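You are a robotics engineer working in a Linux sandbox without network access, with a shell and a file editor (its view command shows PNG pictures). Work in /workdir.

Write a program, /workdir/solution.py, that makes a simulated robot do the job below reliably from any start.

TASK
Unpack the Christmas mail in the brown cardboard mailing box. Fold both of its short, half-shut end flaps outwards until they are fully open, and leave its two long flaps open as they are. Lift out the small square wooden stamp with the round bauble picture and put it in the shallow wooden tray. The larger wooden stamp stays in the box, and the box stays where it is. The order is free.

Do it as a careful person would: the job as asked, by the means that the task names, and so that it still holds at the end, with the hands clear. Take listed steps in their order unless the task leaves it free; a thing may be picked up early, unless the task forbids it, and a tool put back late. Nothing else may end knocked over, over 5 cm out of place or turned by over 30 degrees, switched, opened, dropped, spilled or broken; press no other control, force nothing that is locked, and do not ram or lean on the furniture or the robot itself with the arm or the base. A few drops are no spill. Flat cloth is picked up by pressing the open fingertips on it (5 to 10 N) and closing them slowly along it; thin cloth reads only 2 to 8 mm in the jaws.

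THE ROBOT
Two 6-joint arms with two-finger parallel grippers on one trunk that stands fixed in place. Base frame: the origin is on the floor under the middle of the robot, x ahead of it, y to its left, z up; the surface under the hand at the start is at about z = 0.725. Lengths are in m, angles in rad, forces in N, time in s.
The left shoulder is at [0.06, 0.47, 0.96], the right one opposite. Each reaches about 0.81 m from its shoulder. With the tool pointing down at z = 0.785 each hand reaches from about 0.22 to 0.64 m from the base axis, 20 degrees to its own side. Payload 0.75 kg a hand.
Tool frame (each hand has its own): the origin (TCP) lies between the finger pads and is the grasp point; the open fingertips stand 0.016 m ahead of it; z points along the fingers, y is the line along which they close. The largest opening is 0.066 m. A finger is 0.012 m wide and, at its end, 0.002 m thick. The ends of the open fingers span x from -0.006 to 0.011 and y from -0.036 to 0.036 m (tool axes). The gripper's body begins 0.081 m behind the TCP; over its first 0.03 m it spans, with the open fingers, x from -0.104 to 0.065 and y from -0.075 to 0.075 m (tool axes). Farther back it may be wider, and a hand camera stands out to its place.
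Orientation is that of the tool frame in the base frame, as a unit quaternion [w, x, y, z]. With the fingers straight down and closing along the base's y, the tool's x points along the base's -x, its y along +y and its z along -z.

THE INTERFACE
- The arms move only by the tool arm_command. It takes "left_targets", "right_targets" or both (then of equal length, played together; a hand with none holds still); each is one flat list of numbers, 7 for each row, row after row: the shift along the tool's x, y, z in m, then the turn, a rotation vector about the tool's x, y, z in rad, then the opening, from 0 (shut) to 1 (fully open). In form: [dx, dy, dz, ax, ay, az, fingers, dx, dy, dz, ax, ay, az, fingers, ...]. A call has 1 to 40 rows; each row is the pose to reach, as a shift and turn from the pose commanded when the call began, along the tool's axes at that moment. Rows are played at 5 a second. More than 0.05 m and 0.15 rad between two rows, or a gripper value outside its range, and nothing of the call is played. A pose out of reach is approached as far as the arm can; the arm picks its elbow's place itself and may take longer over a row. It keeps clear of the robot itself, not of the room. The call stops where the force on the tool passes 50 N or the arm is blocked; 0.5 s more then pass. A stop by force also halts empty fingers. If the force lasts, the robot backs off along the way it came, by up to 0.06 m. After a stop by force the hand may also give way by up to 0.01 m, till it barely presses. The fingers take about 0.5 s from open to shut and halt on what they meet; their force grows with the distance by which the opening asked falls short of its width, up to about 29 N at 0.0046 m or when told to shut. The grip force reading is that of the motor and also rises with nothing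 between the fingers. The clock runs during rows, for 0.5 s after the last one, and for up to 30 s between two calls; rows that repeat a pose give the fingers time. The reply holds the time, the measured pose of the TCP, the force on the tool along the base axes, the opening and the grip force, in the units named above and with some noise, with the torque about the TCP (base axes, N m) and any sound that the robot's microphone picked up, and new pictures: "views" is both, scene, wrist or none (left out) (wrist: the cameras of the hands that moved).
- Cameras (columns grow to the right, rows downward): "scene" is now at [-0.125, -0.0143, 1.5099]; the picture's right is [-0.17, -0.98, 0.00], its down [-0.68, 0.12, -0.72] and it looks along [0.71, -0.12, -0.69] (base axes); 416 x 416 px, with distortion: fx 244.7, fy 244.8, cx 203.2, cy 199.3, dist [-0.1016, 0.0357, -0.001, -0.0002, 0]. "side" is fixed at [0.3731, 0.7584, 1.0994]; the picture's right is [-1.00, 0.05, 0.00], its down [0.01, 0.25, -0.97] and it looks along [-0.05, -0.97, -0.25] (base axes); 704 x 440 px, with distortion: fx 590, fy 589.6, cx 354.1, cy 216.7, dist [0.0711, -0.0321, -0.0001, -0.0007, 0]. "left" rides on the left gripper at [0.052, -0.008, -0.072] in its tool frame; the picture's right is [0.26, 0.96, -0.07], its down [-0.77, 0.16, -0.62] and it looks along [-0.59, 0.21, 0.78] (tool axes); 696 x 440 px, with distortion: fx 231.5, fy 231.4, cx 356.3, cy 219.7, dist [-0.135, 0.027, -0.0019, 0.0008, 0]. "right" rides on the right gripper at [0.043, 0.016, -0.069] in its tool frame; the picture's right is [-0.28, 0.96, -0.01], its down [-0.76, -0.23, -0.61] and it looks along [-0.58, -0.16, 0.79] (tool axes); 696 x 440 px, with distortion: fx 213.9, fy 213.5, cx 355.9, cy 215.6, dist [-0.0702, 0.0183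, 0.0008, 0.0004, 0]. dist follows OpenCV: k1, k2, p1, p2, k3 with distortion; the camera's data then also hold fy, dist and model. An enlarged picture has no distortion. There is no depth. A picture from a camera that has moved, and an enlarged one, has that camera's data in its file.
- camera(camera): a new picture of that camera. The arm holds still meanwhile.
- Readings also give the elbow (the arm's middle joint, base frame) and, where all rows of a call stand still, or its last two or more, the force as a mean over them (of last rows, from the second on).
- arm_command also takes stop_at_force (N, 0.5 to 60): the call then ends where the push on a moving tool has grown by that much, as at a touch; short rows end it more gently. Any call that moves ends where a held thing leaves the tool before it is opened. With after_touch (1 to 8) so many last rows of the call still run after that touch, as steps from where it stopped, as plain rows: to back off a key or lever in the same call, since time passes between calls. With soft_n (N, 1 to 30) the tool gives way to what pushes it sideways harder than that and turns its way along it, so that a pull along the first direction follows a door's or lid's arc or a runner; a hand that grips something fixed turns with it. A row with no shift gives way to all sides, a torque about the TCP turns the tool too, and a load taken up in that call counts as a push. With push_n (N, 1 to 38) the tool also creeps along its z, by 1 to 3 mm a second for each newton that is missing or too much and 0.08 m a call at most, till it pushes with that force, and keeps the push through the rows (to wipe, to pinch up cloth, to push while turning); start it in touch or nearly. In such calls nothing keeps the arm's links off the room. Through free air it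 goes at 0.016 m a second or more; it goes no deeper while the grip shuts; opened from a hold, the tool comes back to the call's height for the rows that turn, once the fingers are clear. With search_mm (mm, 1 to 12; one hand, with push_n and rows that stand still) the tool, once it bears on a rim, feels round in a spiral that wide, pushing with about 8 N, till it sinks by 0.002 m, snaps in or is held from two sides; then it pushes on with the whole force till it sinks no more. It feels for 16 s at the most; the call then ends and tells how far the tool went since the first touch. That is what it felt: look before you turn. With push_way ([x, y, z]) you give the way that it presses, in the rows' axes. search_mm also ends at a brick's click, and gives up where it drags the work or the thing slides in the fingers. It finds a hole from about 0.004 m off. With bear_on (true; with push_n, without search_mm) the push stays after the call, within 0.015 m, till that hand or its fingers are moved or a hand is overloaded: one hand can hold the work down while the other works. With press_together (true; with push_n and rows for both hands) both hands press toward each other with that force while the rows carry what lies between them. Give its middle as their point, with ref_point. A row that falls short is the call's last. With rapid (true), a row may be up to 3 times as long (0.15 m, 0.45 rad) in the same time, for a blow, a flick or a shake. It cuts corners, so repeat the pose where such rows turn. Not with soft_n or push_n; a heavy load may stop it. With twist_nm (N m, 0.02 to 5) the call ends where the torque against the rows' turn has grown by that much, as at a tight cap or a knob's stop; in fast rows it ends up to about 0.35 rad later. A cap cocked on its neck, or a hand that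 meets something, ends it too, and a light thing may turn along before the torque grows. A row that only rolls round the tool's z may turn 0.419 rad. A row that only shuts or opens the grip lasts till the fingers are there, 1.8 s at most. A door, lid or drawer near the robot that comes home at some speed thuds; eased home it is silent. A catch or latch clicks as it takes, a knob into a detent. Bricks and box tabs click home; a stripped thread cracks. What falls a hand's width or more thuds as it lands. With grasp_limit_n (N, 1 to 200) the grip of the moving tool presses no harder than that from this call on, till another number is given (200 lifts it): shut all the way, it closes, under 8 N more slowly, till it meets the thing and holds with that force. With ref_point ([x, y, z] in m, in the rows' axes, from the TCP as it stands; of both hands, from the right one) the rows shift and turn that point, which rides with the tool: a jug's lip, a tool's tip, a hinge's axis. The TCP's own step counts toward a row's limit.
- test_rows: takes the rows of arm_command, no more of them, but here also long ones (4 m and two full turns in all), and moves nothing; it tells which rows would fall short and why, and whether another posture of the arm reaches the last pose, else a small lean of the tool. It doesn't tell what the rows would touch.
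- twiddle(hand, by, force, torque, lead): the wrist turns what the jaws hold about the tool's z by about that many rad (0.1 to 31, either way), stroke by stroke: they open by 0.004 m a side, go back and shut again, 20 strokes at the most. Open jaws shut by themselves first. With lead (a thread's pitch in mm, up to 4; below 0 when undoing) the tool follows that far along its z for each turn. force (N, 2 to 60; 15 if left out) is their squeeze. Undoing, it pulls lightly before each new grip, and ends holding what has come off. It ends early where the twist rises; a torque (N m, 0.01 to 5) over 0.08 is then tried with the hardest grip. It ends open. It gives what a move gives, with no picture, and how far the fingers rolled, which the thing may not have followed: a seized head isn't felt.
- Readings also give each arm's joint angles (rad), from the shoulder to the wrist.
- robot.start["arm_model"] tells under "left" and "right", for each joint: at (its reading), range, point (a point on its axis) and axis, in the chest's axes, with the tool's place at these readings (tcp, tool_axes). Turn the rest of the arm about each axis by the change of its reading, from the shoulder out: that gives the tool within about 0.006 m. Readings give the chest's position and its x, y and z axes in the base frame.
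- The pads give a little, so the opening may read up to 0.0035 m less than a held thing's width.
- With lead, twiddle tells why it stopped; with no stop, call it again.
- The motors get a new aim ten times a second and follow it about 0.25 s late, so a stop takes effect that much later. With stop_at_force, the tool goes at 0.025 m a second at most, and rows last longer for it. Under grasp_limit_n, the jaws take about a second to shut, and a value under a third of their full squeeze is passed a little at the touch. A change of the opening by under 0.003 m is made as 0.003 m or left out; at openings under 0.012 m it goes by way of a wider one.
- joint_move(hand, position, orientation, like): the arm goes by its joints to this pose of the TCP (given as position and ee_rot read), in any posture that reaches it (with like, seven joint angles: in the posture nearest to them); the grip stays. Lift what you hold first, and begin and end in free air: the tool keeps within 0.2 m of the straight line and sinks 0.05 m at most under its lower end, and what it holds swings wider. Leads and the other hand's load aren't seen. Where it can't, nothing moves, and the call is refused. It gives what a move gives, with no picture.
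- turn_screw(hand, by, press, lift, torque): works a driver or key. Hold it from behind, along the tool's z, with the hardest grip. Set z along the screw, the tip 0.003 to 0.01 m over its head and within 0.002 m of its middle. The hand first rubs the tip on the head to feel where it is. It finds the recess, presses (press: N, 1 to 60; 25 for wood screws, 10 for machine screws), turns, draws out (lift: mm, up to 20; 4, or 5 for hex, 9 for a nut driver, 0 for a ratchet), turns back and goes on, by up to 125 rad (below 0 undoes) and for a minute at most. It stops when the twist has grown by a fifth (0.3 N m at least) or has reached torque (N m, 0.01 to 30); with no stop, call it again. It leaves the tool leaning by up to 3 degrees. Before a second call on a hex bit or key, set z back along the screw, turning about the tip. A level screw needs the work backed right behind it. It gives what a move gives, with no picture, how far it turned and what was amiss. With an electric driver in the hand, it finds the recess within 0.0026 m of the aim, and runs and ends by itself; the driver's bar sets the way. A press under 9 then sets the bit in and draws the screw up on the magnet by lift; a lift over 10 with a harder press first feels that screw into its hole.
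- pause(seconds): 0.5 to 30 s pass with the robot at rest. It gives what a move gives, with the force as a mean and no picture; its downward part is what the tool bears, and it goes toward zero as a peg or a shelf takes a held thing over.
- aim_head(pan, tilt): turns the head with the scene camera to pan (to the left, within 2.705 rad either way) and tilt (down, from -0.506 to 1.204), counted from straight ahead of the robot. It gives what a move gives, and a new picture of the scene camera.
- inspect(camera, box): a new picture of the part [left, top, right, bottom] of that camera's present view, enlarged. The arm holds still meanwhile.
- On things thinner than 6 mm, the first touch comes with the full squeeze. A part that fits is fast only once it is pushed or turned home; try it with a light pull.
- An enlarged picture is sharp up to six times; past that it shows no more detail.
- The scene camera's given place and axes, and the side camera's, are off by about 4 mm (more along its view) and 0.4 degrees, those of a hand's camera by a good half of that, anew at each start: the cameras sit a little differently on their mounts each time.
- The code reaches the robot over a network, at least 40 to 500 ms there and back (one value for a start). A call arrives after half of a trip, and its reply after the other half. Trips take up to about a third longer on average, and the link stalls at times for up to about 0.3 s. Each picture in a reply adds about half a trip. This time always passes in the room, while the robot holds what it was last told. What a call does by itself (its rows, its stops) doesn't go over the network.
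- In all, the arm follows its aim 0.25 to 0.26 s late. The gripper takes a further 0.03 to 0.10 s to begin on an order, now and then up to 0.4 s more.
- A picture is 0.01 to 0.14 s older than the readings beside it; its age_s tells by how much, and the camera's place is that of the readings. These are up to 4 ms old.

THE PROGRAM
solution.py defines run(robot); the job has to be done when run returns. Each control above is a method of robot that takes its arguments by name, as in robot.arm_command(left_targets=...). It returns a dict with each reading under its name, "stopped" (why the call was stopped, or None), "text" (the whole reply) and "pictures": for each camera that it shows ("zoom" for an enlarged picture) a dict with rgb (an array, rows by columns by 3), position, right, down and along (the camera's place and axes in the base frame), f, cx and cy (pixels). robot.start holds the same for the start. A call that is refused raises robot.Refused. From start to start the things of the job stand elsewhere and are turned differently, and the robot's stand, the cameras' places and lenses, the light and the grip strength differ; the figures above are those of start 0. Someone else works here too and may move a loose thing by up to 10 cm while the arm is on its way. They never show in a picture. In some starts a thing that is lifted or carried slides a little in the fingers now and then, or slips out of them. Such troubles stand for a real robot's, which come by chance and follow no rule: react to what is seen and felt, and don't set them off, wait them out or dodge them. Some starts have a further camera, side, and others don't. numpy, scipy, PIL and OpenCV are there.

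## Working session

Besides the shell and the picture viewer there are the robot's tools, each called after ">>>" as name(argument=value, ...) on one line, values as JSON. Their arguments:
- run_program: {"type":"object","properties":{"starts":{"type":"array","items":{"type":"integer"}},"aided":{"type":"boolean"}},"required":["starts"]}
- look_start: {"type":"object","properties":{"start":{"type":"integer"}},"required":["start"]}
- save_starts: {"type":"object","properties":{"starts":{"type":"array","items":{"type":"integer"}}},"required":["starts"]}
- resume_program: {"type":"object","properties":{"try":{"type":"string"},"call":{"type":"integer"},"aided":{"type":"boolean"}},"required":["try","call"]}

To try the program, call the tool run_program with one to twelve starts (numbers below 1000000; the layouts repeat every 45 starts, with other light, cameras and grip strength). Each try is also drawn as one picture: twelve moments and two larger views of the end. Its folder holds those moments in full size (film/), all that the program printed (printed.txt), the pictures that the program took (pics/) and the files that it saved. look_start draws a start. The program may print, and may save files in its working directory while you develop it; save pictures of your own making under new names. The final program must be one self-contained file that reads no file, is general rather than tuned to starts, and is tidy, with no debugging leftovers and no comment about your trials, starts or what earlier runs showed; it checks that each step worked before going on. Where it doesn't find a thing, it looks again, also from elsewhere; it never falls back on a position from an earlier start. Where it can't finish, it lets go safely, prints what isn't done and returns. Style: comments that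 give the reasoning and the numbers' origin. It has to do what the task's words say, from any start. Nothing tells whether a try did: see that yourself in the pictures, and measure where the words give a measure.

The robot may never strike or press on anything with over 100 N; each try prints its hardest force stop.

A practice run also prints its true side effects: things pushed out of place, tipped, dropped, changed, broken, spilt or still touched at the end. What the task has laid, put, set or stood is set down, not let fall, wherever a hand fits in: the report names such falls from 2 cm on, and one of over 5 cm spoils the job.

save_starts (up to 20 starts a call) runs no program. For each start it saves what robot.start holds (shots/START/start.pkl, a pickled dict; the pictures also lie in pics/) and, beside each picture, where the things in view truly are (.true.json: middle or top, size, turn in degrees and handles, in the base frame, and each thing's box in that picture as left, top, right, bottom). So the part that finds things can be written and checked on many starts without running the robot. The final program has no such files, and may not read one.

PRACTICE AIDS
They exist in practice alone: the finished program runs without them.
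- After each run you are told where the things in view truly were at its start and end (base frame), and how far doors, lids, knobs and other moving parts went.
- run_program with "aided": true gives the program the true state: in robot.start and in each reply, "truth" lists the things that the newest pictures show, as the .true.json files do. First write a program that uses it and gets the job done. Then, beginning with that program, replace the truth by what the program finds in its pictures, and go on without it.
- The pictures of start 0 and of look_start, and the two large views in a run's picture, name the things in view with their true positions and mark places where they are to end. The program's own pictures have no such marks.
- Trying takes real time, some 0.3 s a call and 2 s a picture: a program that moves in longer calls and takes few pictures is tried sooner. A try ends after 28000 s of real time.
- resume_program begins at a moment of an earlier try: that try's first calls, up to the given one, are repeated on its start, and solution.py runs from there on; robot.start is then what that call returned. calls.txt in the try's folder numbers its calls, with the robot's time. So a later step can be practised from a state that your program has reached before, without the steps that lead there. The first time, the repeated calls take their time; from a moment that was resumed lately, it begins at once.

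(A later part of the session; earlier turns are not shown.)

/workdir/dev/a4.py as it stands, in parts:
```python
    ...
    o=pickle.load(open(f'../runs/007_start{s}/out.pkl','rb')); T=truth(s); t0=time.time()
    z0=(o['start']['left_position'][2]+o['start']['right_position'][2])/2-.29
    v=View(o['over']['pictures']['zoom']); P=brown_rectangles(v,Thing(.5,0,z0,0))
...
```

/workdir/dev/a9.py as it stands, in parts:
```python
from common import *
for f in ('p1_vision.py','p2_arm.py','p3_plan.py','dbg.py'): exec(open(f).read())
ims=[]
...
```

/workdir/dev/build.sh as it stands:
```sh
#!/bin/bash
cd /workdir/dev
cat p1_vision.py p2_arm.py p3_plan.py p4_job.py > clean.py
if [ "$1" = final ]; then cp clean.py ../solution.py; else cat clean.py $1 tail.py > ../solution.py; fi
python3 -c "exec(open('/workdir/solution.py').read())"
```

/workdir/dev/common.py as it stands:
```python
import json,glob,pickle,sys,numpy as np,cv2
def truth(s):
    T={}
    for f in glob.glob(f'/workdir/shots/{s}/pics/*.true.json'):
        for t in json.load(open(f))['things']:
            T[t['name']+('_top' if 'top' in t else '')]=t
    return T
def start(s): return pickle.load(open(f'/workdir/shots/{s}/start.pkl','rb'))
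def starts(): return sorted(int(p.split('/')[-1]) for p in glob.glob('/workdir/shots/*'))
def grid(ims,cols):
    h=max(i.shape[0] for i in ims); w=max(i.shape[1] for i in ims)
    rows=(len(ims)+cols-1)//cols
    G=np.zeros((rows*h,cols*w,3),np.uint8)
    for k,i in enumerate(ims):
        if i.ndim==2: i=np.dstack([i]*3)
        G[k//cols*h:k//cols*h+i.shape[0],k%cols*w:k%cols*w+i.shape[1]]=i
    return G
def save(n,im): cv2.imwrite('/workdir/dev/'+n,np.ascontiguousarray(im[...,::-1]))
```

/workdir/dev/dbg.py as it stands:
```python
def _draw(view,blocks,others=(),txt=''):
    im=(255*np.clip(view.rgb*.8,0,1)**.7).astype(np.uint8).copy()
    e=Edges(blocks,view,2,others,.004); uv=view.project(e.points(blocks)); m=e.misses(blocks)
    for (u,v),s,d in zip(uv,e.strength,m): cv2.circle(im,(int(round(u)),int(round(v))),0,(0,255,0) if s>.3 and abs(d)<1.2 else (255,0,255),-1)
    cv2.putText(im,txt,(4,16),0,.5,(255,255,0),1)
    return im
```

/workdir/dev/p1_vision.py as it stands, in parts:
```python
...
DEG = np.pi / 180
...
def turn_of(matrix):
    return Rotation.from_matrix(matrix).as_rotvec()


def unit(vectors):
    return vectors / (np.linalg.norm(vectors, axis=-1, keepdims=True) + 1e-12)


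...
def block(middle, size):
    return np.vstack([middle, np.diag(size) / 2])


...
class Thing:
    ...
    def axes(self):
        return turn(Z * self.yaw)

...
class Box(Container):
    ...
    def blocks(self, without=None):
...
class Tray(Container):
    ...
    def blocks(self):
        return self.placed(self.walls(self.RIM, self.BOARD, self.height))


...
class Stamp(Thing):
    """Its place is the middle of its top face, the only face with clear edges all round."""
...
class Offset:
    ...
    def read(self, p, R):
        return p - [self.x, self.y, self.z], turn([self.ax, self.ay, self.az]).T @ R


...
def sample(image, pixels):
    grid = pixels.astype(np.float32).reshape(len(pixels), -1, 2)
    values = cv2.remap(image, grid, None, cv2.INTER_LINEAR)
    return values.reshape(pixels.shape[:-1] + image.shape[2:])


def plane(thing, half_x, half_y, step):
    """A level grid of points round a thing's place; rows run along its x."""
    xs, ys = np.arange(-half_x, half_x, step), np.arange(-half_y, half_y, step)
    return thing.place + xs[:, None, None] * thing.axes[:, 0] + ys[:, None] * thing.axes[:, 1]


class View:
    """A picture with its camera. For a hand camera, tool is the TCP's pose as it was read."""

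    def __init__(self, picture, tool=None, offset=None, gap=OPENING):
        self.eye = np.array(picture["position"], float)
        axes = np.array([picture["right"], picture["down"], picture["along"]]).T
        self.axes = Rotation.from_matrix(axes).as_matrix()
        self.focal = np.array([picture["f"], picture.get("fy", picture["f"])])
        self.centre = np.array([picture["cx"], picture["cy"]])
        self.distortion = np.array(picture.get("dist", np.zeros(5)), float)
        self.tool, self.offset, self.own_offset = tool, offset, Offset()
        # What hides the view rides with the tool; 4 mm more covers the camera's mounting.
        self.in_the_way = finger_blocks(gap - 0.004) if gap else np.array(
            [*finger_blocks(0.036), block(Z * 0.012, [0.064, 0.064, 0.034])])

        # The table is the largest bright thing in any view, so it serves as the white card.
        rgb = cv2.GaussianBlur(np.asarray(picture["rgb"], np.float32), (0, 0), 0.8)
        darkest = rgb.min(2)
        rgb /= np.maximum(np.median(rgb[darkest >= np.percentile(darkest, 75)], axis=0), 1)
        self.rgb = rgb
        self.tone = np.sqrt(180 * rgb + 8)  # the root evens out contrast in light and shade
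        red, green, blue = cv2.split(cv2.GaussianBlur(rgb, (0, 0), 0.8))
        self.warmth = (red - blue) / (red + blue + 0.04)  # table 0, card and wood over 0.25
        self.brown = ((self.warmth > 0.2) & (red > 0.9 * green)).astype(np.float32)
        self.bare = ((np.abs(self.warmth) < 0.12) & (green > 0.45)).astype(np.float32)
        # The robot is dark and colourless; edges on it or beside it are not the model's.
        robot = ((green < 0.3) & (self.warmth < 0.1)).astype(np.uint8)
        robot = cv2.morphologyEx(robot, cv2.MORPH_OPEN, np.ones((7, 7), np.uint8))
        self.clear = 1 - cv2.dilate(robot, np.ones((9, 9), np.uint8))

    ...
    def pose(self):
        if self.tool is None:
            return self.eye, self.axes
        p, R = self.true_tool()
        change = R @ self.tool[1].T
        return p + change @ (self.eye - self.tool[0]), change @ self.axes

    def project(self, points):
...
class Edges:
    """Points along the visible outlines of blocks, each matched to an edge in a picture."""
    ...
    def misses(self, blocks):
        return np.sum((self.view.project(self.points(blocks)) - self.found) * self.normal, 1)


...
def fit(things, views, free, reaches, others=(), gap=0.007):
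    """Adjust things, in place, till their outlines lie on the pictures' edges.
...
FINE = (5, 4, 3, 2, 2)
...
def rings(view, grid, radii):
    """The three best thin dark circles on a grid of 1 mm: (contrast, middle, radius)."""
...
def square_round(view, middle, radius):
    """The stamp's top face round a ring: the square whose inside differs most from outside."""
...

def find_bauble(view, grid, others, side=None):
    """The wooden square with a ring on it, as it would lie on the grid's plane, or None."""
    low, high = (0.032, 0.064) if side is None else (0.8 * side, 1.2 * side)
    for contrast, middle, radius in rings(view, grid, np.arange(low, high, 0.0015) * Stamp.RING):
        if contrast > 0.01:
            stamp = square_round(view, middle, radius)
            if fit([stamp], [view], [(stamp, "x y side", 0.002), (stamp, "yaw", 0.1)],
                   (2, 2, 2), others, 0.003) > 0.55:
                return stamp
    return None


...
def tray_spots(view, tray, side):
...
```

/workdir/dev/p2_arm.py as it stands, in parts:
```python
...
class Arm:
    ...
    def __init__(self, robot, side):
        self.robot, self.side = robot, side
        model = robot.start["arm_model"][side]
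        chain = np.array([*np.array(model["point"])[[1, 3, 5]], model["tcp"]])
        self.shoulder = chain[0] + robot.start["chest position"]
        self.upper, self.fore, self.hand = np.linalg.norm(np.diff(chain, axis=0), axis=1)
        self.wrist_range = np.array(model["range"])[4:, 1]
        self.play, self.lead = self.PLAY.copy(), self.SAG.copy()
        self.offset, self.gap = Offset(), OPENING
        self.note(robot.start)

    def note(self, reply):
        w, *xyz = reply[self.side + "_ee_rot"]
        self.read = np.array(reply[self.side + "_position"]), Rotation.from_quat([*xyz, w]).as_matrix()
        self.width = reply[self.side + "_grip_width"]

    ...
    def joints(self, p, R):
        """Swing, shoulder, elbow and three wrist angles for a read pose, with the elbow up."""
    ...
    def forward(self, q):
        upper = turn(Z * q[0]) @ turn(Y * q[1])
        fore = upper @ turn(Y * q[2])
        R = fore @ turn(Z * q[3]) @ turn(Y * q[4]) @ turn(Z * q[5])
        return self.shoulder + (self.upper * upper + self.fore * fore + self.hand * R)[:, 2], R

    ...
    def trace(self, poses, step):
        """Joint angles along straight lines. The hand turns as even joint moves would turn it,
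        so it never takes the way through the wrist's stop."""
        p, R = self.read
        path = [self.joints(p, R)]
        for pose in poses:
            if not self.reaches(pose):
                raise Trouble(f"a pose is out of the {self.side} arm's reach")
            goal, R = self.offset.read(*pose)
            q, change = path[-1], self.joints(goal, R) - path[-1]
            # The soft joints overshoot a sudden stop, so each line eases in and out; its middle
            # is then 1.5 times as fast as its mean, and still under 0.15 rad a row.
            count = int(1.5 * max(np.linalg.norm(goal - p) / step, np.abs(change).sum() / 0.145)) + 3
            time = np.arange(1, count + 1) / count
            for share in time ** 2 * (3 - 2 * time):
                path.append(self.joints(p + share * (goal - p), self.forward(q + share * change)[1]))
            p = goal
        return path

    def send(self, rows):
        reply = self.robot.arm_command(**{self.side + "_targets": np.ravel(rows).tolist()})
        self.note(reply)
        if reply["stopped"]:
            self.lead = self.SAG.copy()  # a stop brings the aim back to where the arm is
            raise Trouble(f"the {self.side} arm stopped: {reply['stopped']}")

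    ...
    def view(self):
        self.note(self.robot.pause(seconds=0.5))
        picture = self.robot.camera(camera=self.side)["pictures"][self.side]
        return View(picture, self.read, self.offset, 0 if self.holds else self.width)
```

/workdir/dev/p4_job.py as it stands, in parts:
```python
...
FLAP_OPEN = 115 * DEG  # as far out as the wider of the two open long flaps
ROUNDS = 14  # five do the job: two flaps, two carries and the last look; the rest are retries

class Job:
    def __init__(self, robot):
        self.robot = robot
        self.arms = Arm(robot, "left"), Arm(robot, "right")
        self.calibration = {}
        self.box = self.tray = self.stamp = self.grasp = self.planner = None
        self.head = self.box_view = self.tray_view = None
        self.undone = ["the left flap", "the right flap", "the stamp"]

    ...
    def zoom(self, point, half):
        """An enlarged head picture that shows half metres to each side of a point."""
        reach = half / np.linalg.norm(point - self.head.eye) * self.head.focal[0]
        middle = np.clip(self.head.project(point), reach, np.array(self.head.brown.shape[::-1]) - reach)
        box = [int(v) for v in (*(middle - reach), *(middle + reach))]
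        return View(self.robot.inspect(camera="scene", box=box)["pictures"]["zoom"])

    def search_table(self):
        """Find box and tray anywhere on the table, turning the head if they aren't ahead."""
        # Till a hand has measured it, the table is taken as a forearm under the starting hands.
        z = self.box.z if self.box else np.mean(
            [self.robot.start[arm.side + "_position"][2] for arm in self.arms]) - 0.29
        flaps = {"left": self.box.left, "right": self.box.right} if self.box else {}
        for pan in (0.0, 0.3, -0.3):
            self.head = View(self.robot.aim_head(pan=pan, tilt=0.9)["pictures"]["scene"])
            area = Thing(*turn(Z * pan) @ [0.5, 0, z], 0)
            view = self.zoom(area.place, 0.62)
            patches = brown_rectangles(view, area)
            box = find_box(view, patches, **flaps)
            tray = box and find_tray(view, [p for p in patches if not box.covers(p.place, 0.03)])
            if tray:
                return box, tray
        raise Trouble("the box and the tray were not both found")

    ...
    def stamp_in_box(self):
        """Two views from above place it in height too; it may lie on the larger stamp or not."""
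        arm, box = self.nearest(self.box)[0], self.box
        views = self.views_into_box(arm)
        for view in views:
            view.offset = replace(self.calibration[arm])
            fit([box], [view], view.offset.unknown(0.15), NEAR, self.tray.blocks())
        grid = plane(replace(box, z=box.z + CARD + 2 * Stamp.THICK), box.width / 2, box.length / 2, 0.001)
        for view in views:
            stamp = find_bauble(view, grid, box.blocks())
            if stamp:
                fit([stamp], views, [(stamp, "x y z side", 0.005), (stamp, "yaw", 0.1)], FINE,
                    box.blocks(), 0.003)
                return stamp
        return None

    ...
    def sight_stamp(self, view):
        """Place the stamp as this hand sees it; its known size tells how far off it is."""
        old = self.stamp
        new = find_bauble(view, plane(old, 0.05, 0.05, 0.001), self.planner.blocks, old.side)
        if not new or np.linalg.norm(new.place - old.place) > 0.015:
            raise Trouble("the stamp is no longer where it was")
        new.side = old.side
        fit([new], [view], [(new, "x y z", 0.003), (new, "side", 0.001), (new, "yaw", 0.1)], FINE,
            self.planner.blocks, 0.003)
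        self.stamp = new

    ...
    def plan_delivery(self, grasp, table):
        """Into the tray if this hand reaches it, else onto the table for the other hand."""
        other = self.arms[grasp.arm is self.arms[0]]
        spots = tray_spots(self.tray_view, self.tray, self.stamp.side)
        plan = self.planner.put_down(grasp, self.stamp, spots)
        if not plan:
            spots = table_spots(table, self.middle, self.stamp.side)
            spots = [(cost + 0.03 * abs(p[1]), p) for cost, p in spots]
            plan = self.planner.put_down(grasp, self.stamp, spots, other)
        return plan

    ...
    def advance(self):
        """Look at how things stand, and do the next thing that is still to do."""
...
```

```bash
cd /workdir/dev && cat > replay.py <<'E'
"""Replays a recorded try against the present code; returns the job when call n is asked for."""
from common import *
import time
for f in ('p1_vision.py','p2_arm.py','p3_plan.py','p4_job.py','dbg.py'): exec(open('/workdir/dev/'+f).read())
np.set_printoptions(suppress=True,linewidth=200,precision=3)
class End(BaseException): pass
class Play:
    class Refused(Exception): pass
    def __init__(s,d,n):
        s.start,s.L=pickle.load(open(glob.glob(f'/workdir/runs/{d}')[-1]+'/rec.pkl','rb')); s.i=0; s.n=min(n,len(s.L))
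    def __getattr__(s,name):
        def call(**k):
            if s.i>=s.n: raise End()
            if s.L[s.i][0]!=name:
                if name=='arm_command': return [r for n,_,r in s.L[:s.i] if 'left_position' in r][-1]
                while s.L[s.i][0]=='arm_command': s.i+=1
                assert s.L[s.i][0]==name,(s.i,name,s.L[s.i][0])
            s.i+=1; return s.L[s.i-1][2]
        return call
VIEWS=[]; _vi=View.__init__
def _init(s,*a,**k): _vi(s,*a,**k); VIEWS.append(s)
View.__init__=_init
def replay(d,n):
    job=Job(Play(d,n))
    try:
        while job.undone:
            try: job.advance()
            except Trouble as t: print('trouble',t)
    except End: pass
    return job
E
python3 - <<'E'
exec(open('/workdir/dev/replay.py').read())
j=replay('009_start0',67); v=VIEWS[-1]
g=plane(j.stamp,.05,.05,.001)
r=rings(v,g,np.arange(.011,.018,.0005)); print(r)
st=square_round(v,*r[0][1:]); print(st)
im=_draw(v,st.blocks(),j.planner.blocks)
print(fit([st],[v],[(st,"x y side",.002),(st,"yaw",.1)],(2,2,2),j.planner.blocks,.003),st)
save('v.png',cv2.resize(grid([im,_draw(v,st.blocks(),j.planner.blocks),v.clear*255],3),None,fx=.9,fy=.9))
E
```

```text
trouble the stamp is no longer where it was
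[(0.0, array([0.403, 0.032, 0.783]), 0.0), (0.0, array([0.403, 0.032, 0.783]), 0.0), (0.0, array([0.403, 0.032, 0.783]), 0.0)]
Stamp(x=np.float64(0.40253835617437655), y=np.float64(0.031512864549623085), z=np.float64(0.7830792163758374), yaw=np.float64(2.652900463031381), side=0.0)Traceback (most recent call last):
  File "<stdin>", line 6, in <module>
  File "<string>", line 3, in _draw
  File "<string>", line 321, in __init__
  File "<string>", line 345, in outlines
    r = gufunc(a, b, signature=signature)
    raise LinAlgError("Singular matrix")
numpy.linalg.LinAlgError: Singular matrix
```

View /workdir/dev/v.png

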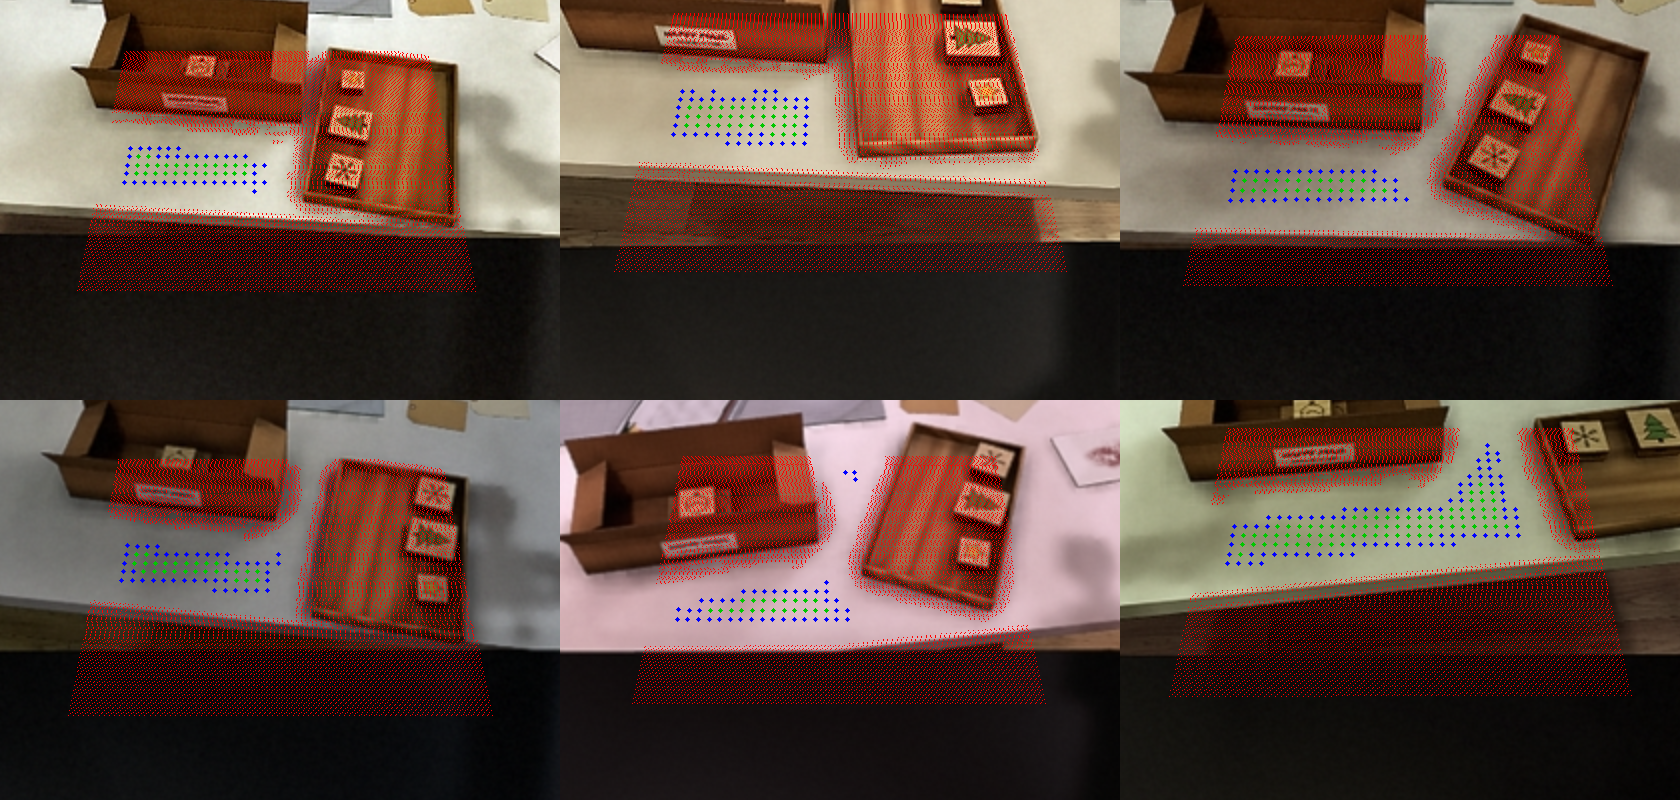

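View /workdir/runs/009_start0/pics/088_left.png

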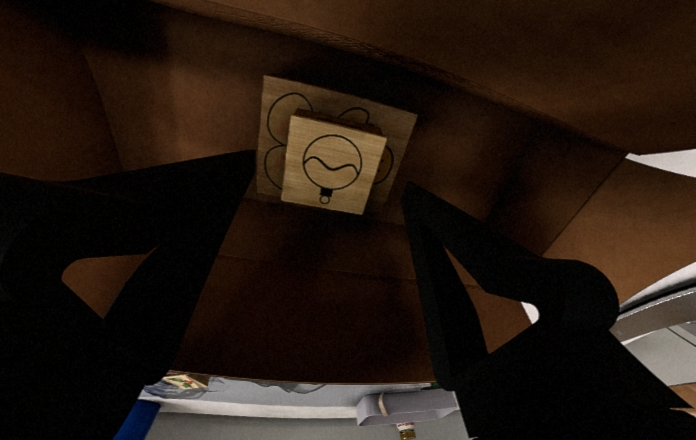

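```bash
cd /workdir && python3 - <<'E'
import cv2,numpy as np,glob
for f in sorted(glob.glob('runs/009_start0/pics/0[0-8]*.png')):
    rgb=cv2.GaussianBlur(cv2.imread(f)[...,::-1].astype(np.float32),(0,0),.8); d=rgb.min(2)
    print(f[-14:],np.median(rgb[d>=np.percentile(d,75)],axis=0).round(),np.median(rgb[d>=np.percentile(d,95)],axis=0).round())
E
```

```text
s/000_left.png [172. 163. 160.] [215. 204. 202.]
/000_right.png [186. 186. 171.] [225. 226. 211.]
/000_scene.png [176. 188. 168.] [203. 217. 195.]
s/000_side.png [164. 151. 153.] [219. 201. 208.]
/007_scene.png [177. 189. 168.] [207. 221. 200.]
s/008_zoom.png [173. 185. 164.] [200. 213. 193.]
s/009_zoom.png [161. 173. 153.] [186. 201. 175.]
s/010_zoom.png [192. 205. 186.] [202. 215. 195.]
s/016_left.png [198. 188. 186.] [217. 207. 204.]
s/020_left.png [188. 178. 174.] [221. 211. 207.]
s/024_left.png [169. 159. 156.] [209. 199. 195.]
s/028_left.png [181. 172. 168.] [213. 203. 199.]
s/046_zoom.png [158. 169. 150.] [186. 200. 175.]
s/047_zoom.png [193. 206. 186.] [202. 215. 195.]
s/053_left.png [130. 125. 123.] [191. 181. 182.]
s/070_zoom.png [157. 169. 149.] [185. 200. 174.]
s/071_zoom.png [193. 206. 186.] [202. 215. 195.]
s/072_zoom.png [152. 162. 142.] [189. 202. 178.]
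s/078_left.png [154. 145. 141.] [194. 185. 183.]
s/081_left.png [174. 164. 160.] [221. 210. 207.]
s/085_left.png [171. 161. 157.] [214. 204. 200.]
s/088_left.png [81. 57. 32.] [143. 139. 137.]
```

```bash
cd /workdir/dev && python3 - <<'E'
s=open('p1_vision.py').read()
s=s.replace('''class View:
''','''def white_of(rgb):
    """The table is the largest bright thing in a view from above, so it is the white card."""
    darkest = rgb.min(2)
    return np.maximum(np.median(rgb[darkest >= np.percentile(darkest, 75)], axis=0), 0.01)


class View:
''')
s=s.replace('''    """A picture with its camera. For a hand camera, tool is the TCP's pose as it was read."""''','''    """A picture with its camera and that camera's white. A hand's also has the read tool pose."""''')
s=s.replace("def __init__(self, picture, tool=None,","def __init__(self, picture, white, tool=None,")
a=s.index("        # The table is the largest bright thing in any view"); b=s.index("        self.rgb = rgb")
s=s[:a]+'''        rgb = cv2.GaussianBlur(np.float32(picture["rgb"] / white), (0, 0), 0.8)
        rgb /= white_of(rgb).mean()  # the exposure changes from picture to picture
'''+s[b:]
open('p1_vision.py','w').write(s)
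s=open('p2_arm.py').read()
s=s.replace("        self.note(robot.start)\n","        self.white = white_of(robot.start[\"pictures\"][side][\"rgb\"])\n        self.note(robot.start)\n")
s=s.replace("View(picture, self.read,","View(picture, self.white, self.read,")
open('p2_arm.py','w').write(s)
s=open('p4_job.py').read()
s=s.replace('''["pictures"]["zoom"])''','''["pictures"]["zoom"], self.white)''').replace('''["pictures"]["scene"])''','''["pictures"]["scene"], self.white)''')
s=s.replace("        self.calibration = {}\n","        self.white = white_of(robot.start[\"pictures\"][\"scene\"][\"rgb\"])\n        self.calibration = {}\n")
s=s.replace("ROUNDS = 14 ","ROUNDS = 8 ")
open('p4_job.py','w').write(s)
E
./build.sh; python3 - <<'E'
import sys; sys.path.insert(0,'/workdir/dev')
from common import *
exec(open('/workdir/dev/p1_vision.py').read())
worst=[]
for s in starts():
    for c in ('scene','left','right'):
        rgb=start(s)['pictures'][c]['rgb']; w=white_of(rgb); d=rgb.min(2); w2=np.median(rgb[d>=np.percentile(d,93)],axis=0)
        k=w/w2; worst.append((round(float((k[0]-k[2])/(k[0]+k[2])),3),s,c))
worst.sort(); print(worst[:4],worst[-4:])
E
```

```text
[(-0.009, 2, 'scene'), (-0.005, 6, 'left'), (-0.003, 1, 'scene'), (-0.003, 8, 'left')] [(0.055, 30, 'scene'), (0.062, 43, 'scene'), (0.069, 33, 'scene'), (0.079, 16, 'scene')]
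```

>>> run_program(starts=[0], aided=true)

```text
start 0: the program ran to its end; ended at 391 s after 154 calls; force stops 0; side effects: none; picture: runs/010_start0/film.png
truly, at the start (base frame, m): mailing box left flap middle [0.465, 0.206, 0.804], turned to 30.0 degrees (shut 0.0, open 112.0); mailing box right flap middle [0.444, -0.055, 0.804], turned to 30.0 degrees (shut 0.0, open 106.0); bauble stamp middle [0.454, 0.075, 0.764], turned -95.0 degrees; wooden stamp tray top [0.433, -0.26, 0.731], turned 89.0 degrees; mailing box front flap middle [0.385, 0.081, 0.819], turned to 116.0 degrees (shut 0.0, open 116.0); star stamp middle [0.381, -0.189, 0.743], turned 94.0 degrees; tree stamp middle [0.384, -0.268, 0.743], turned 85.0 degrees; mailing box back flap middle [0.516, 0.07, 0.822], turned to 99.0 degrees (shut 0.0, open 99.0); wooden stamp tray middle [0.433, -0.26, 0.739], turned 89.0 degrees; snowflake stamp middle [0.382, -0.348, 0.743], turned 82.0 degrees; mailing box middle [0.454, 0.075, 0.759], turned -95.0 degrees; gingerbread stamp middle [0.454, 0.075, 0.74], turned -95.0 degrees
truly, at the end (base frame, m): mailing box left flap middle [0.468, 0.245, 0.811], turned to 131.0 degrees (shut 0.0, open 112.0); mailing box right flap middle [0.44, -0.096, 0.808], turned to 139.0 degrees (shut 0.0, open 106.0); bauble stamp middle [0.304, -0.043, 0.737], turned -89.0 degrees; wooden stamp tray top [0.433, -0.26, 0.731], turned 89.0 degrees; mailing box front flap middle [0.385, 0.081, 0.819], turned to 116.1 degrees (shut 0.0, open 116.0); mailing box back flap middle [0.515, 0.071, 0.822], turned to 99.0 degrees (shut 0.0, open 99.0); mailing box middle [0.454, 0.075, 0.759], turned -95.0 degrees; gingerbread stamp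 middle [0.454, 0.075, 0.74], turned -95.0 degrees; star stamp middle [0.381, -0.189, 0.743], turned 94.0 degrees; white wrapping paper middle [0.699, 0.094, 0.745]; wooden stamp tray middle [0.433, -0.26, 0.739], turned 89.0 degrees; tree stamp middle [0.384, -0.268, 0.743], turned 85.0 degrees; large cellophane bag middle [0.711, 0.069, 0.743]; paper gift bag middle [0.712, 0.09, 0.737]; snowflake stamp middle [0.382, -0.348, 0.743], turned 82.0 degrees; ink mixing tile middle [0.462, -0.574, 0.728], turned -104.0 degrees
truly, parts that move: mailing box left flap turns from 0 (shut) to 112 (open) degrees: 30 at the start, 30 to 131 on the way, 131 at the end; mailing box right flap turns from 0 (shut) to 106 (open) degrees: 30 at the start, 29.9 to 139 on the way, 139 at the end; mailing box front flap turns from 0 (shut) to 116 (open) degrees: 116 at the start, 116 to 116.1 on the way, 116.1 at the end; mailing box back flap turns from 0 (shut) to 99 (open) degrees: 99 at the start, 99 to 99 on the way, 99 at the end; embossing press lever turns from 0 (shut) to 23 (open) degrees: -0 at the start, -0 to -0 on the way, -0 at the end
Trying again: the bauble stamp was not found
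Trying again: the bauble stamp was not found
Trying again: the bauble stamp was not found
Trying again: the stamp is no longer where it was
Trying again: the bauble stamp was not found
Not done: the stamp
```

```bash
cd /workdir && awk '$1>=61' runs/010_start0/log.txt | grep -v "fit .* \(box\|tray\)" | head -120 | cut -c1-200
```

```text
 61       < fit 0.979 Stamp(0.456 0.076 0.783 y355.1 s0.0460)1 0s
 61       < fit 0.976 Stamp(0.456 0.075 0.782 y355.0 s0.0463)2 0s
 61     < stamp_in_box Stamp(0.456 0.075 0.782 y355.0 s0.0463)  15s
 61   < locate_stamp None Stamp(0.456 0.075 0.782 y355.0 s0.0463) TRUE [0.454, 0.076, 0.764] [0.752, 0.776] [0.046, 0.046, 0.024] [-95.0, 0]  15s
 61   > carry_stamp . .
 61     > plan_delivery . plan(left 0.0189 [0.457 0.075 0.782] z[-0.069  0.006 -0.998] [-0.087 -0.07   0.     0.   ]) .
 61     < plan_delivery plan(left 0.0083 [ 0.302 -0.04   0.762] z[ 0.139  0.    -0.99 ] [])  3s
 61     > pick . plan(left 0.0189 [0.457 0.075 0.782] z[-0.069  0.006 -0.998] [-0.087 -0.07   0.     0.   ])
 62       < move None left [0.457 0.075 0.917] err [-0. -1.  2.] 4s
 64       < look . off(4 4 10|1.3 1.7 -1.5)box 0.88 tray 0.00 2s
 65       < move None left [0.457 0.075 0.817] err [ 1.  1. -1.] 4s
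 67         < fit 0.963 Stamp(0.456 0.076 0.782 y355.0 s0.0462)1 0s
 67         < fit 0.962 Stamp(0.456 0.076 0.782 y355.0 s0.0463)1 0s
 67       < sight_stamp None Stamp(0.456 0.076 0.782 y355.0 s0.0463) TRUE [0.454, 0.076, 0.764] [0.752, 0.776] [0.046, 0.046, 0.024] [-95.0, 0]  0s
 68       < move None left [0.457 0.076 0.808] err [-2. -1. -3.] 1s
 69       < move None left [0.457 0.076 0.808] err [2. 0. 3.] 2s
 70       < move None left [0.457 0.076 0.808] err [ 0. -0. -0.] 1s
 71       < move None left [0.457 0.076 0.782] err [-0.  0.  0.] 2s
 72       < grip None left width 0.0446 at [0.457 0.076 0.782] 2s
 73       < move None left [0.457 0.076 0.917] err [-0.  0. -5.] 5s
 73     > deliver . plan(left 0.0083 [ 0.302 -0.04   0.762] z[ 0.139  0.    -0.99 ] [])
 74       < move None left [ 0.302 -0.04   0.917] err [0. 0. 3.] 6s
 75       < move None left [ 0.302 -0.04   0.778] err [1. 1. 1.] 5s
 75       > touch_down left
 76         < move None left [ 0.303 -0.039  0.771] err [-0.  0. -0.] 2s
 77         < move None left [ 0.302 -0.039  0.762] err [-1.  0.  1.] 2s
 78         < move None left [ 0.302 -0.039  0.755] err [ 1. -3.  5.] 2s
 79         < move None left [ 0.303 -0.042  0.753] err [ 1. -2.  8.] 2s
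 80         < move None left [ 0.304 -0.044  0.761] err [-0. -1.  0.] 2s
 80       < touch_down None [ 0.304 -0.045  0.761] 11s
 81       < grip None left width 0.0605 at [ 0.303 -0.045  0.761] 1s
 82       < move None left [ 0.303 -0.045  0.917] err [-1.  1. -4.] 4s
 82 > advance .
 82   > survey .
 83     < grip None left width 0.0657 at [ 0.302 -0.045  0.915] 1s
 85     < move None left [0.32  0.517 1.1  ] err [-1.  1. -4.] 11s
 87     < check_places True 0.87 0.94 box(0.456 0.075 0.734 y-4.8 0.309 0.117 0.068 L133 R141 F117 B99)tray(0.433 -0.261 y-1.4 0.262 0.194 0.027) TRUE [131.0, 139.0] 2s
 88   > locate_stamp .
 88     > stamp_near . [ 0.302 -0.04   0.782]
 89       < fit 0.275 Stamp(0.302 -0.045 0.757 y2.7 s0.0448)1 0s
 89     > stamp_in_box .
 91       < move None left [0.419 0.115 0.947] err [-1.  2. -1.] 8s
 94       < move None left [0.412 0.035 0.947] err [ 0. -2. -1.] 3s
 96       < fit 0.370 Stamp(0.431 0.085 0.783 y240.6 s0.0303)1 0s
 96       < fit 0.411 Stamp(0.466 0.083 0.783 y290.1 s0.0303)1 0s
 96       < fit 0.478 Stamp(0.450 0.099 0.783 y265.1 s0.0360)1 0s
 96       < fit 0.450 Stamp(0.430 0.077 0.783 y241.8 s0.0301)1 0s
 96       < fit 0.412 Stamp(0.465 0.075 0.783 y289.3 s0.0302)1 0s
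 96       < fit 0.482 Stamp(0.450 0.091 0.783 y264.9 s0.0361)1 0s
 96   ! locate_stamp Trouble('the bauble stamp was not found')
 96 ! advance Trouble('the bauble stamp was not found')
 96 > advance .
 96   > survey .
 98     < move None left [0.32  0.517 1.1  ] err [-5. -1.  2.] 10s
100     < check_places True 0.87 0.94 box(0.456 0.075 0.734 y-4.8 0.309 0.117 0.068 L133 R141 F117 B99)tray(0.433 -0.261 y-1.4 0.262 0.194 0.027) TRUE [131.0, 139.0] 1s
101   > locate_stamp .
101     > stamp_near . [ 0.302 -0.04   0.782]
102       < fit 0.275 Stamp(0.302 -0.045 0.757 y2.7 s0.0448)1 0s
102     > stamp_in_box .
104       < move None left [0.419 0.115 0.947] err [-1.  2. -7.] 8s
107       < move None left [0.412 0.035 0.947] err [-0. -0. -2.] 3s
109       < fit 0.398 Stamp(0.466 0.083 0.783 y290.1 s0.0302)1 0s
109       < fit 0.370 Stamp(0.430 0.085 0.783 y242.8 s0.0308)1 0s
109       < fit 0.484 Stamp(0.451 0.099 0.783 y265.3 s0.0358)1 0s
109       < fit 0.390 Stamp(0.429 0.078 0.783 y241.5 s0.0305)1 0s
109       < fit 0.528 Stamp(0.449 0.090 0.783 y262.7 s0.0382)1 0s
109       < fit 0.483 Stamp(0.466 0.075 0.783 y290.5 s0.0303)1 0s
109   ! locate_stamp Trouble('the bauble stamp was not found')
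109 ! advance Trouble('the bauble stamp was not found')
109 > advance .
109   > survey .
111     < move None left [0.32  0.517 1.1  ] err [-4.  1.  1.] 9s
113     < check_places True 0.87 0.94 box(0.456 0.075 0.734 y-4.8 0.309 0.117 0.068 L133 R141 F117 B99)tray(0.433 -0.261 y-1.4 0.262 0.194 0.027) TRUE [131.0, 139.0] 2s
114   > locate_stamp .
114     > stamp_near . [ 0.302 -0.04   0.782]
115       < fit 0.265 Stamp(0.303 -0.046 0.757 y2.5 s0.0446)1 0s
115     > stamp_in_box .
117       < move None left [0.419 0.115 0.947] err [ 2.  3. -7.] 9s
120       < move None left [0.412 0.035 0.947] err [ 0. -0. -1.] 3s
122       < fit 0.413 Stamp(0.431 0.085 0.783 y244.1 s0.0306)1 0s
122       < fit 0.443 Stamp(0.465 0.088 0.783 y85.5 s0.0304)1 0s
122       < fit 0.477 Stamp(0.451 0.099 0.783 y265.1 s0.0361)1 0s
122       < fit 0.450 Stamp(0.430 0.077 0.783 y242.9 s0.0304)1 0s
122       < fit 0.479 Stamp(0.466 0.075 0.783 y292.0 s0.0300)1 0s
122       < fit 0.472 Stamp(0.450 0.091 0.783 y264.0 s0.0362)1 0s
122   ! locate_stamp Trouble('the bauble stamp was not found')
122 ! advance Trouble('the bauble stamp was not found')
122 > advance .
122   > survey .
124     < move None left [0.32  0.517 1.1  ] err [-4. -1.  1.] 9s
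126     < check_places True 0.87 0.94 box(0.456 0.075 0.734 y-4.8 0.309 0.117 0.068 L133 R141 F117 B99)tray(0.433 -0.261 y-1.4 0.262 0.194 0.027) TRUE [131.0, 139.0] 2s
127   > locate_stamp .
127     > stamp_near . [ 0.302 -0.04   0.782]
128       < fit 0.281 Stamp(0.302 -0.045 0.757 y2.6 s0.0449)1 0s
128     > stamp_in_box .
130       < move None left [0.419 0.115 0.947] err [ 1.  4. -7.] 7s
133       < move None left [0.412 0.035 0.947] err [-0. -1. -1.] 2s
135       < fit 0.418 Stamp(0.466 0.083 0.783 y290.8 s0.0300)1 0s
135       < fit 0.395 Stamp(0.431 0.085 0.783 y241.3 s0.0303)1 0s
135       < fit 0.580 Stamp(0.450 0.097 0.783 y264.9 s0.0400)1 0s
135       < fit 0.312 Stamp(0.451 0.097 0.783 y264.7 s0.0403)2 0s
135     < stamp_in_box Stamp(0.451 0.097 0.783 y264.7 s0.0403)  12s
135   < locate_stamp None Stamp(0.451 0.097 0.783 y264.7 s0.0403) TRUE [0.304, -0.043, 0.737] [0.725, 0.749] [0.046, 0.046, 0.024] [-89.0, 0]  13s
135   > carry_stamp . .
135     > plan_delivery . plan(left 0.0178 [0.453 0.097 0.783] z[-0.139  0.013 -0.99 ] [-0.092 -0.14   0.     0.   ]) .
135     < plan_delivery plan(left 0.0066 [0.317 0.058 0.761] z[ 0.07   0.    -0.998] [])  4s
135     > pick . plan(left 0.0178 [0.453 0.097 0.783] z[-0.139  0.013 -0.99 ] [-0.092 -0.14   0.     0.   ])
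136       < move None left [0.453 0.097 0.917] err [-1. -0. -0.] 5s
138       < look . off(4 3 11|1.0 1.7 -1.6)box 0.92 tray 0.00 1s
139       < move None left [0.453 0.097 0.818] err [ 0. -1.  1.] 2s
141         < fit 0.489 Stamp(0.450 0.097 0.783 y265.9 s0.0334)1 0s
141       ! sight_stamp Trouble('the stamp is no longer where it was')
141     ! pick Trouble('the stamp is no longer where it was')
141   ! carry_stamp Trouble('the stamp is no longer where it was')
141 ! advance Trouble('the stamp is no longer where it was')
141 > advance .
141   > survey .
142     < move None left [0.453 0.096 0.917] err [ 0. -0. -3.] 3s
144     < move None left [0.32  0.517 1.1  ] err [-5.  1.  3.] 7s
146     < check_places True 0.87 0.94 box(0.456 0.075 0.734 y-4.8 0.309 0.117 0.068 L133 R141 F117 B99)tray(0.433 -0.261 y-1.4 0.262 0.194 0.027) TRUE [131.0, 139.0] 1s
```

View /workdir/runs/010_start0/film.png

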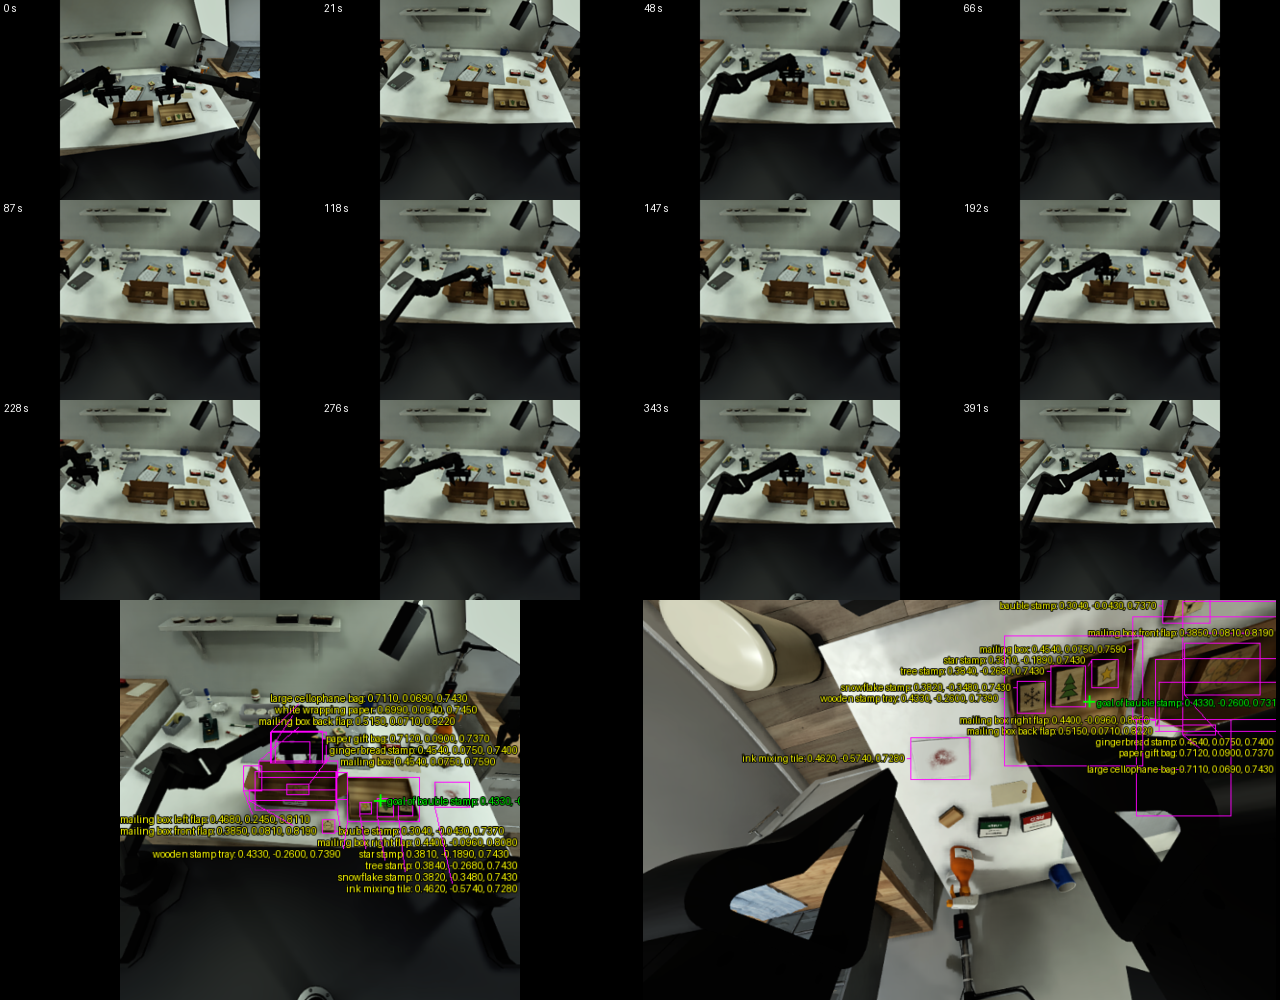

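```bash
cd /workdir/dev && python3 - <<'E'
exec(open('/workdir/dev/replay.py').read())
j=replay('010_start0',96); v=VIEWS[-3]
st=Stamp(0.302,-0.045,0.757,2.7*DEG,.0448)
e=Edges(st.blocks(),v,3,j.planner.blocks,.003); print(e.strength.round(1),e.misses(st.blocks()).round(1))
u=v.project(st.place).astype(int)
c=lambda im:cv2.resize(im[u[1]-70:u[1]+70,u[0]-70:u[0]+70],None,fx=3,fy=3,interpolation=cv2.INTER_NEAREST)
h=j.robot.L[95][2]['pictures']['left']['rgb']
save('v.png',grid([c(j.robot.L[88][2]['pictures']['zoom']['rgb']),c(_draw(v,st.blocks(),j.planner.blocks)),c(v.clear*255),cv2.resize(h[40:180,270:410],None,fx=3,fy=3)],4))
E
```

```text
trouble the bauble stamp was not found
[0.6 0.6 0.7 0.7 1.  1.  0.9 1.  0.8 0.7 0.7 1.  1.  1.  0.  0.  0.  0.  0.  0.  0.  0.3 0.2 0.  1.  1.  1.  1.  0.4 0.7 0.8 0.5 0.  0.  0.  0.  0.  0.  0.  0.1 0.7 0.9 1.  1.  0.  0.6 0.  1.  1.
 1.  0.  0.  0.2 0.  0.1 0.4] [ 0.1 -0.6 -0.9 -0.8 -0.2 -0.6 -1.1 -1.  -1.4 -1.5 -1.5 -0.9 -0.5 -0.6  2.   0.6  0.6  0.7  0.6  0.7  1.1  1.3  1.6  2.1 -3.  -2.6 -2.4 -2.  -1.5 -3.1 -3.1 -3.1  3.   3.   3.  -1.   0.   0.   3.
 -0.1 -0.2 -0.2 -2.8 -3.   3.  -0.7  3.  -2.1 -0.2 -0.1 -1.2 -1.5 -1.9 -1.8 -1.2 -1.6]
```

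View /workdir/dev/v.png

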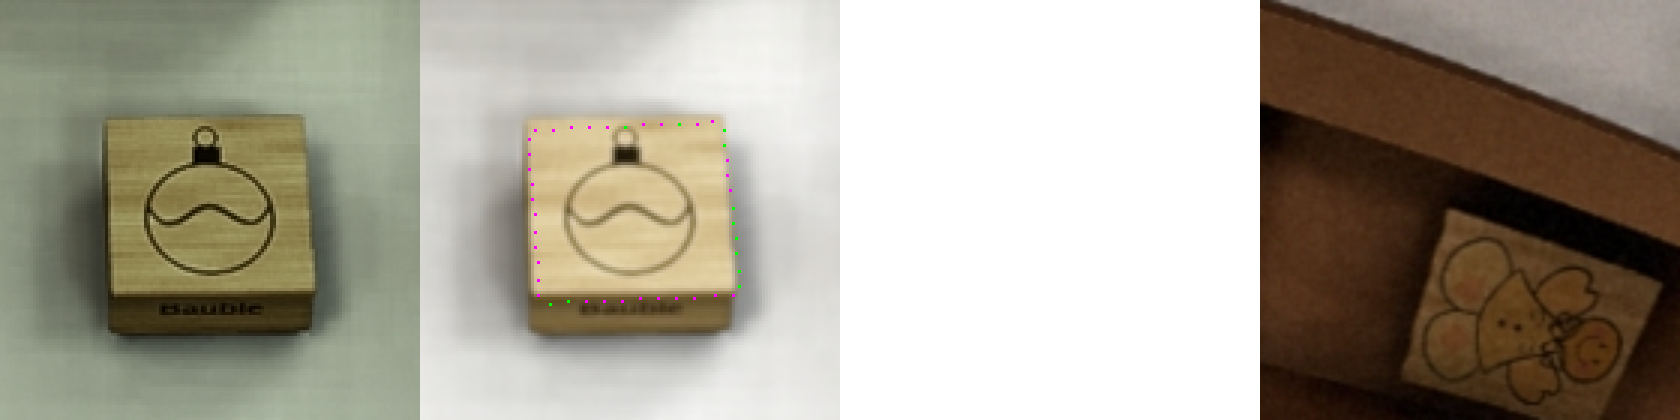

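```bash
cd /workdir/dev && python3 - <<'E'
s=open('p1_vision.py').read()
s=s.replace('''def find_bauble(view, grid, others, side=None):''','''def bauble_likeness(view, stamp):
    """Correlation of the top face with a drawn bauble: ring, wavy line, cap and loop."""
    drawing = np.zeros((200, 200), np.float32)  # 200 pixels to the side, the cap downwards
    middle, radius = 100 - round(200 * Stamp.RING_SHIFT), round(200 * Stamp.RING)
    across = np.arange(-radius, radius)
    cv2.circle(drawing, (100, middle), radius, 1, 3)
    cv2.polylines(drawing, [np.int32(np.c_[100 + across, middle + 10 * np.cos(across / 11)])], False, 1, 3)
    cv2.rectangle(drawing, (88, middle + radius), (112, middle + radius + 20), 1, -1)
    cv2.circle(drawing, (100, middle + radius + 31), 11, 1, 3)
    drawing = cv2.resize(drawing, (50, 50), interpolation=cv2.INTER_AREA)[3:-3, 3:-3]
    grid = plane(stamp, 0.4301 * stamp.side, 0.4301 * stamp.side, stamp.side / 50)
    seen = -sample(view.tone, view.project(grid))[..., 0]
    drawing, seen = (cv2.GaussianBlur(image, (0, 0), 1.2) - cv2.GaussianBlur(image, (0, 0), 4)
                     for image in (drawing, seen))
    return max(unit(np.rot90(drawing, k).ravel()) @ unit(seen.ravel()) for k in range(4))


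def fit_stamp(stamp, views, others, spread):
    """Pale wood isn't browner than its shadow, so the table is put in as just another block."""
    table = block(stamp.place - 0.2 * Z, [2, 2, 0.01])
    return fit([stamp], views, [(stamp, "x y", 0.003), (stamp, "yaw", 0.1)]
               + [(stamp, *entry) for entry in spread.items()], (3, 3, 2, 2), [*others, table], 0.003)


def find_bauble(view, grid, others, side=None):''')
a=s.index("            if fit([stamp], [view], [(stamp, \"x y side\""); b=s.index("                return stamp")
s=s[:a]+'''            fit_stamp(stamp, [view], others, {"side": 0.002})
            if bauble_likeness(view, stamp) > 0.6:
'''+s[b:]
open('p1_vision.py','w').write(s)
s=open('p4_job.py').read()
s=s.replace('''                fit([stamp], views, [(stamp, "x y z side", 0.005), (stamp, "yaw", 0.1)], FINE,
                    box.blocks(), 0.003)''','''                fit_stamp(stamp, views, box.blocks(), {"z side": 0.005})''')
s=s.replace('''        fit([new], [view], [(new, "x y z", 0.003), (new, "side", 0.001), (new, "yaw", 0.1)], FINE,
            self.planner.blocks, 0.003)''','''        fit_stamp(new, [view], self.planner.blocks, {"z": 0.004, "side": 0.001})''')
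s=s.replace('''        spots = tray_spots(self.tray_view, self.tray, self.stamp.side)
''','''        spots = [(cost + 0.1 * np.linalg.norm(p - self.tray.place), p)
                 for cost, p in tray_spots(self.tray_view, self.tray, self.stamp.side)]
''')
open('p4_job.py','w').write(s)
s=open('p2_arm.py').read()
a=s.index("            # The soft joints overshoot"); b=s.index("                path.append(self.joints(p + share")
s=s[:a]+'''            axes = [self.forward(q + share * change)[1] for share in np.linspace(0, 1, 9)]
            turning = 8 * max(np.linalg.norm(turn_of(a.T @ b)) for a, b in zip(axes, axes[1:]))
            count = int(max(np.linalg.norm(goal - p) / step, turning / 0.13, *np.abs(change) / 0.13)) + 1
            # The soft joints overshoot a sudden stop, so each line eases in and out.
            speeds = np.convolve(np.ones(count), np.ones(3 if count < 4 else 6))
            for share in np.cumsum(speeds) / speeds.sum():
'''+s[b:]
open('p2_arm.py','w').write(s)
E
./build.sh; python3 - <<'E'
exec(open('/workdir/dev/replay.py').read())
bl=bauble_likeness; ims=[]
def bauble_likeness(v,st):
    r=bl(v,st); print('%.2f'%r,st.place,'%.4f'%st.side,'%.0f'%(st.yaw/DEG))
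    g=plane(st,.5*st.side,.5*st.side,st.side/200); im=(np.clip(sample(v.rgb,v.project(g))*.8,0,1)**.7*255).astype(np.uint8)[:200,:200].copy()
    m,rad=84,61; ac=np.arange(-rad,rad); c=(255,0,0)
    cv2.circle(im,(100,m),rad,c,1); cv2.polylines(im,[np.int32(np.c_[100+ac,m+10*np.cos(ac/11)])],False,c,1); cv2.rectangle(im,(88,m+rad),(112,m+rad+20),c,1); cv2.circle(im,(100,m+rad+31),11,c,1)
    ims.append(im); return r
j=replay('010_start0',89)
for i in (92,95,105,108):
    r=j.robot.L[i-1][2]; a=j.arms[0]; a.note(r)
    v=View(j.robot.L[i][2]['pictures']['left'],a.white,a.read,j.calibration[a])
    find_bauble(v,plane(replace(j.box,z=j.box.z+.03),.06,.15,.001),j.box.blocks())
find_bauble(j.tray_view,plane(replace(j.tray,z=j.box.z+.03),.1,.14,.001),j.box.blocks())
save('v.png',grid(ims,8))
E
```

```text
0.89 [0.456 0.076 0.783] 0.0460 355
0.86 [0.456 0.076 0.782] 0.0462 355
0.82 [ 0.304 -0.044  0.757] 0.0453 1
0.23 [0.436 0.084 0.764] 0.0328 240
0.23 [0.456 0.098 0.764] 0.0418 265
0.23 [0.475 0.081 0.764] 0.0327 290
0.22 [0.435 0.082 0.764] 0.0327 240
0.17 [0.456 0.095 0.764] 0.0424 265
0.20 [0.476 0.084 0.764] 0.0321 38
0.22 [0.456 0.098 0.764] 0.0418 266
0.20 [0.436 0.084 0.764] 0.0333 242
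0.21 [0.474 0.08  0.764] 0.0332 284
0.24 [0.475 0.08  0.764] 0.0329 291
0.25 [0.457 0.097 0.764] 0.0393 264
0.20 [0.435 0.082 0.764] 0.0332 242
```

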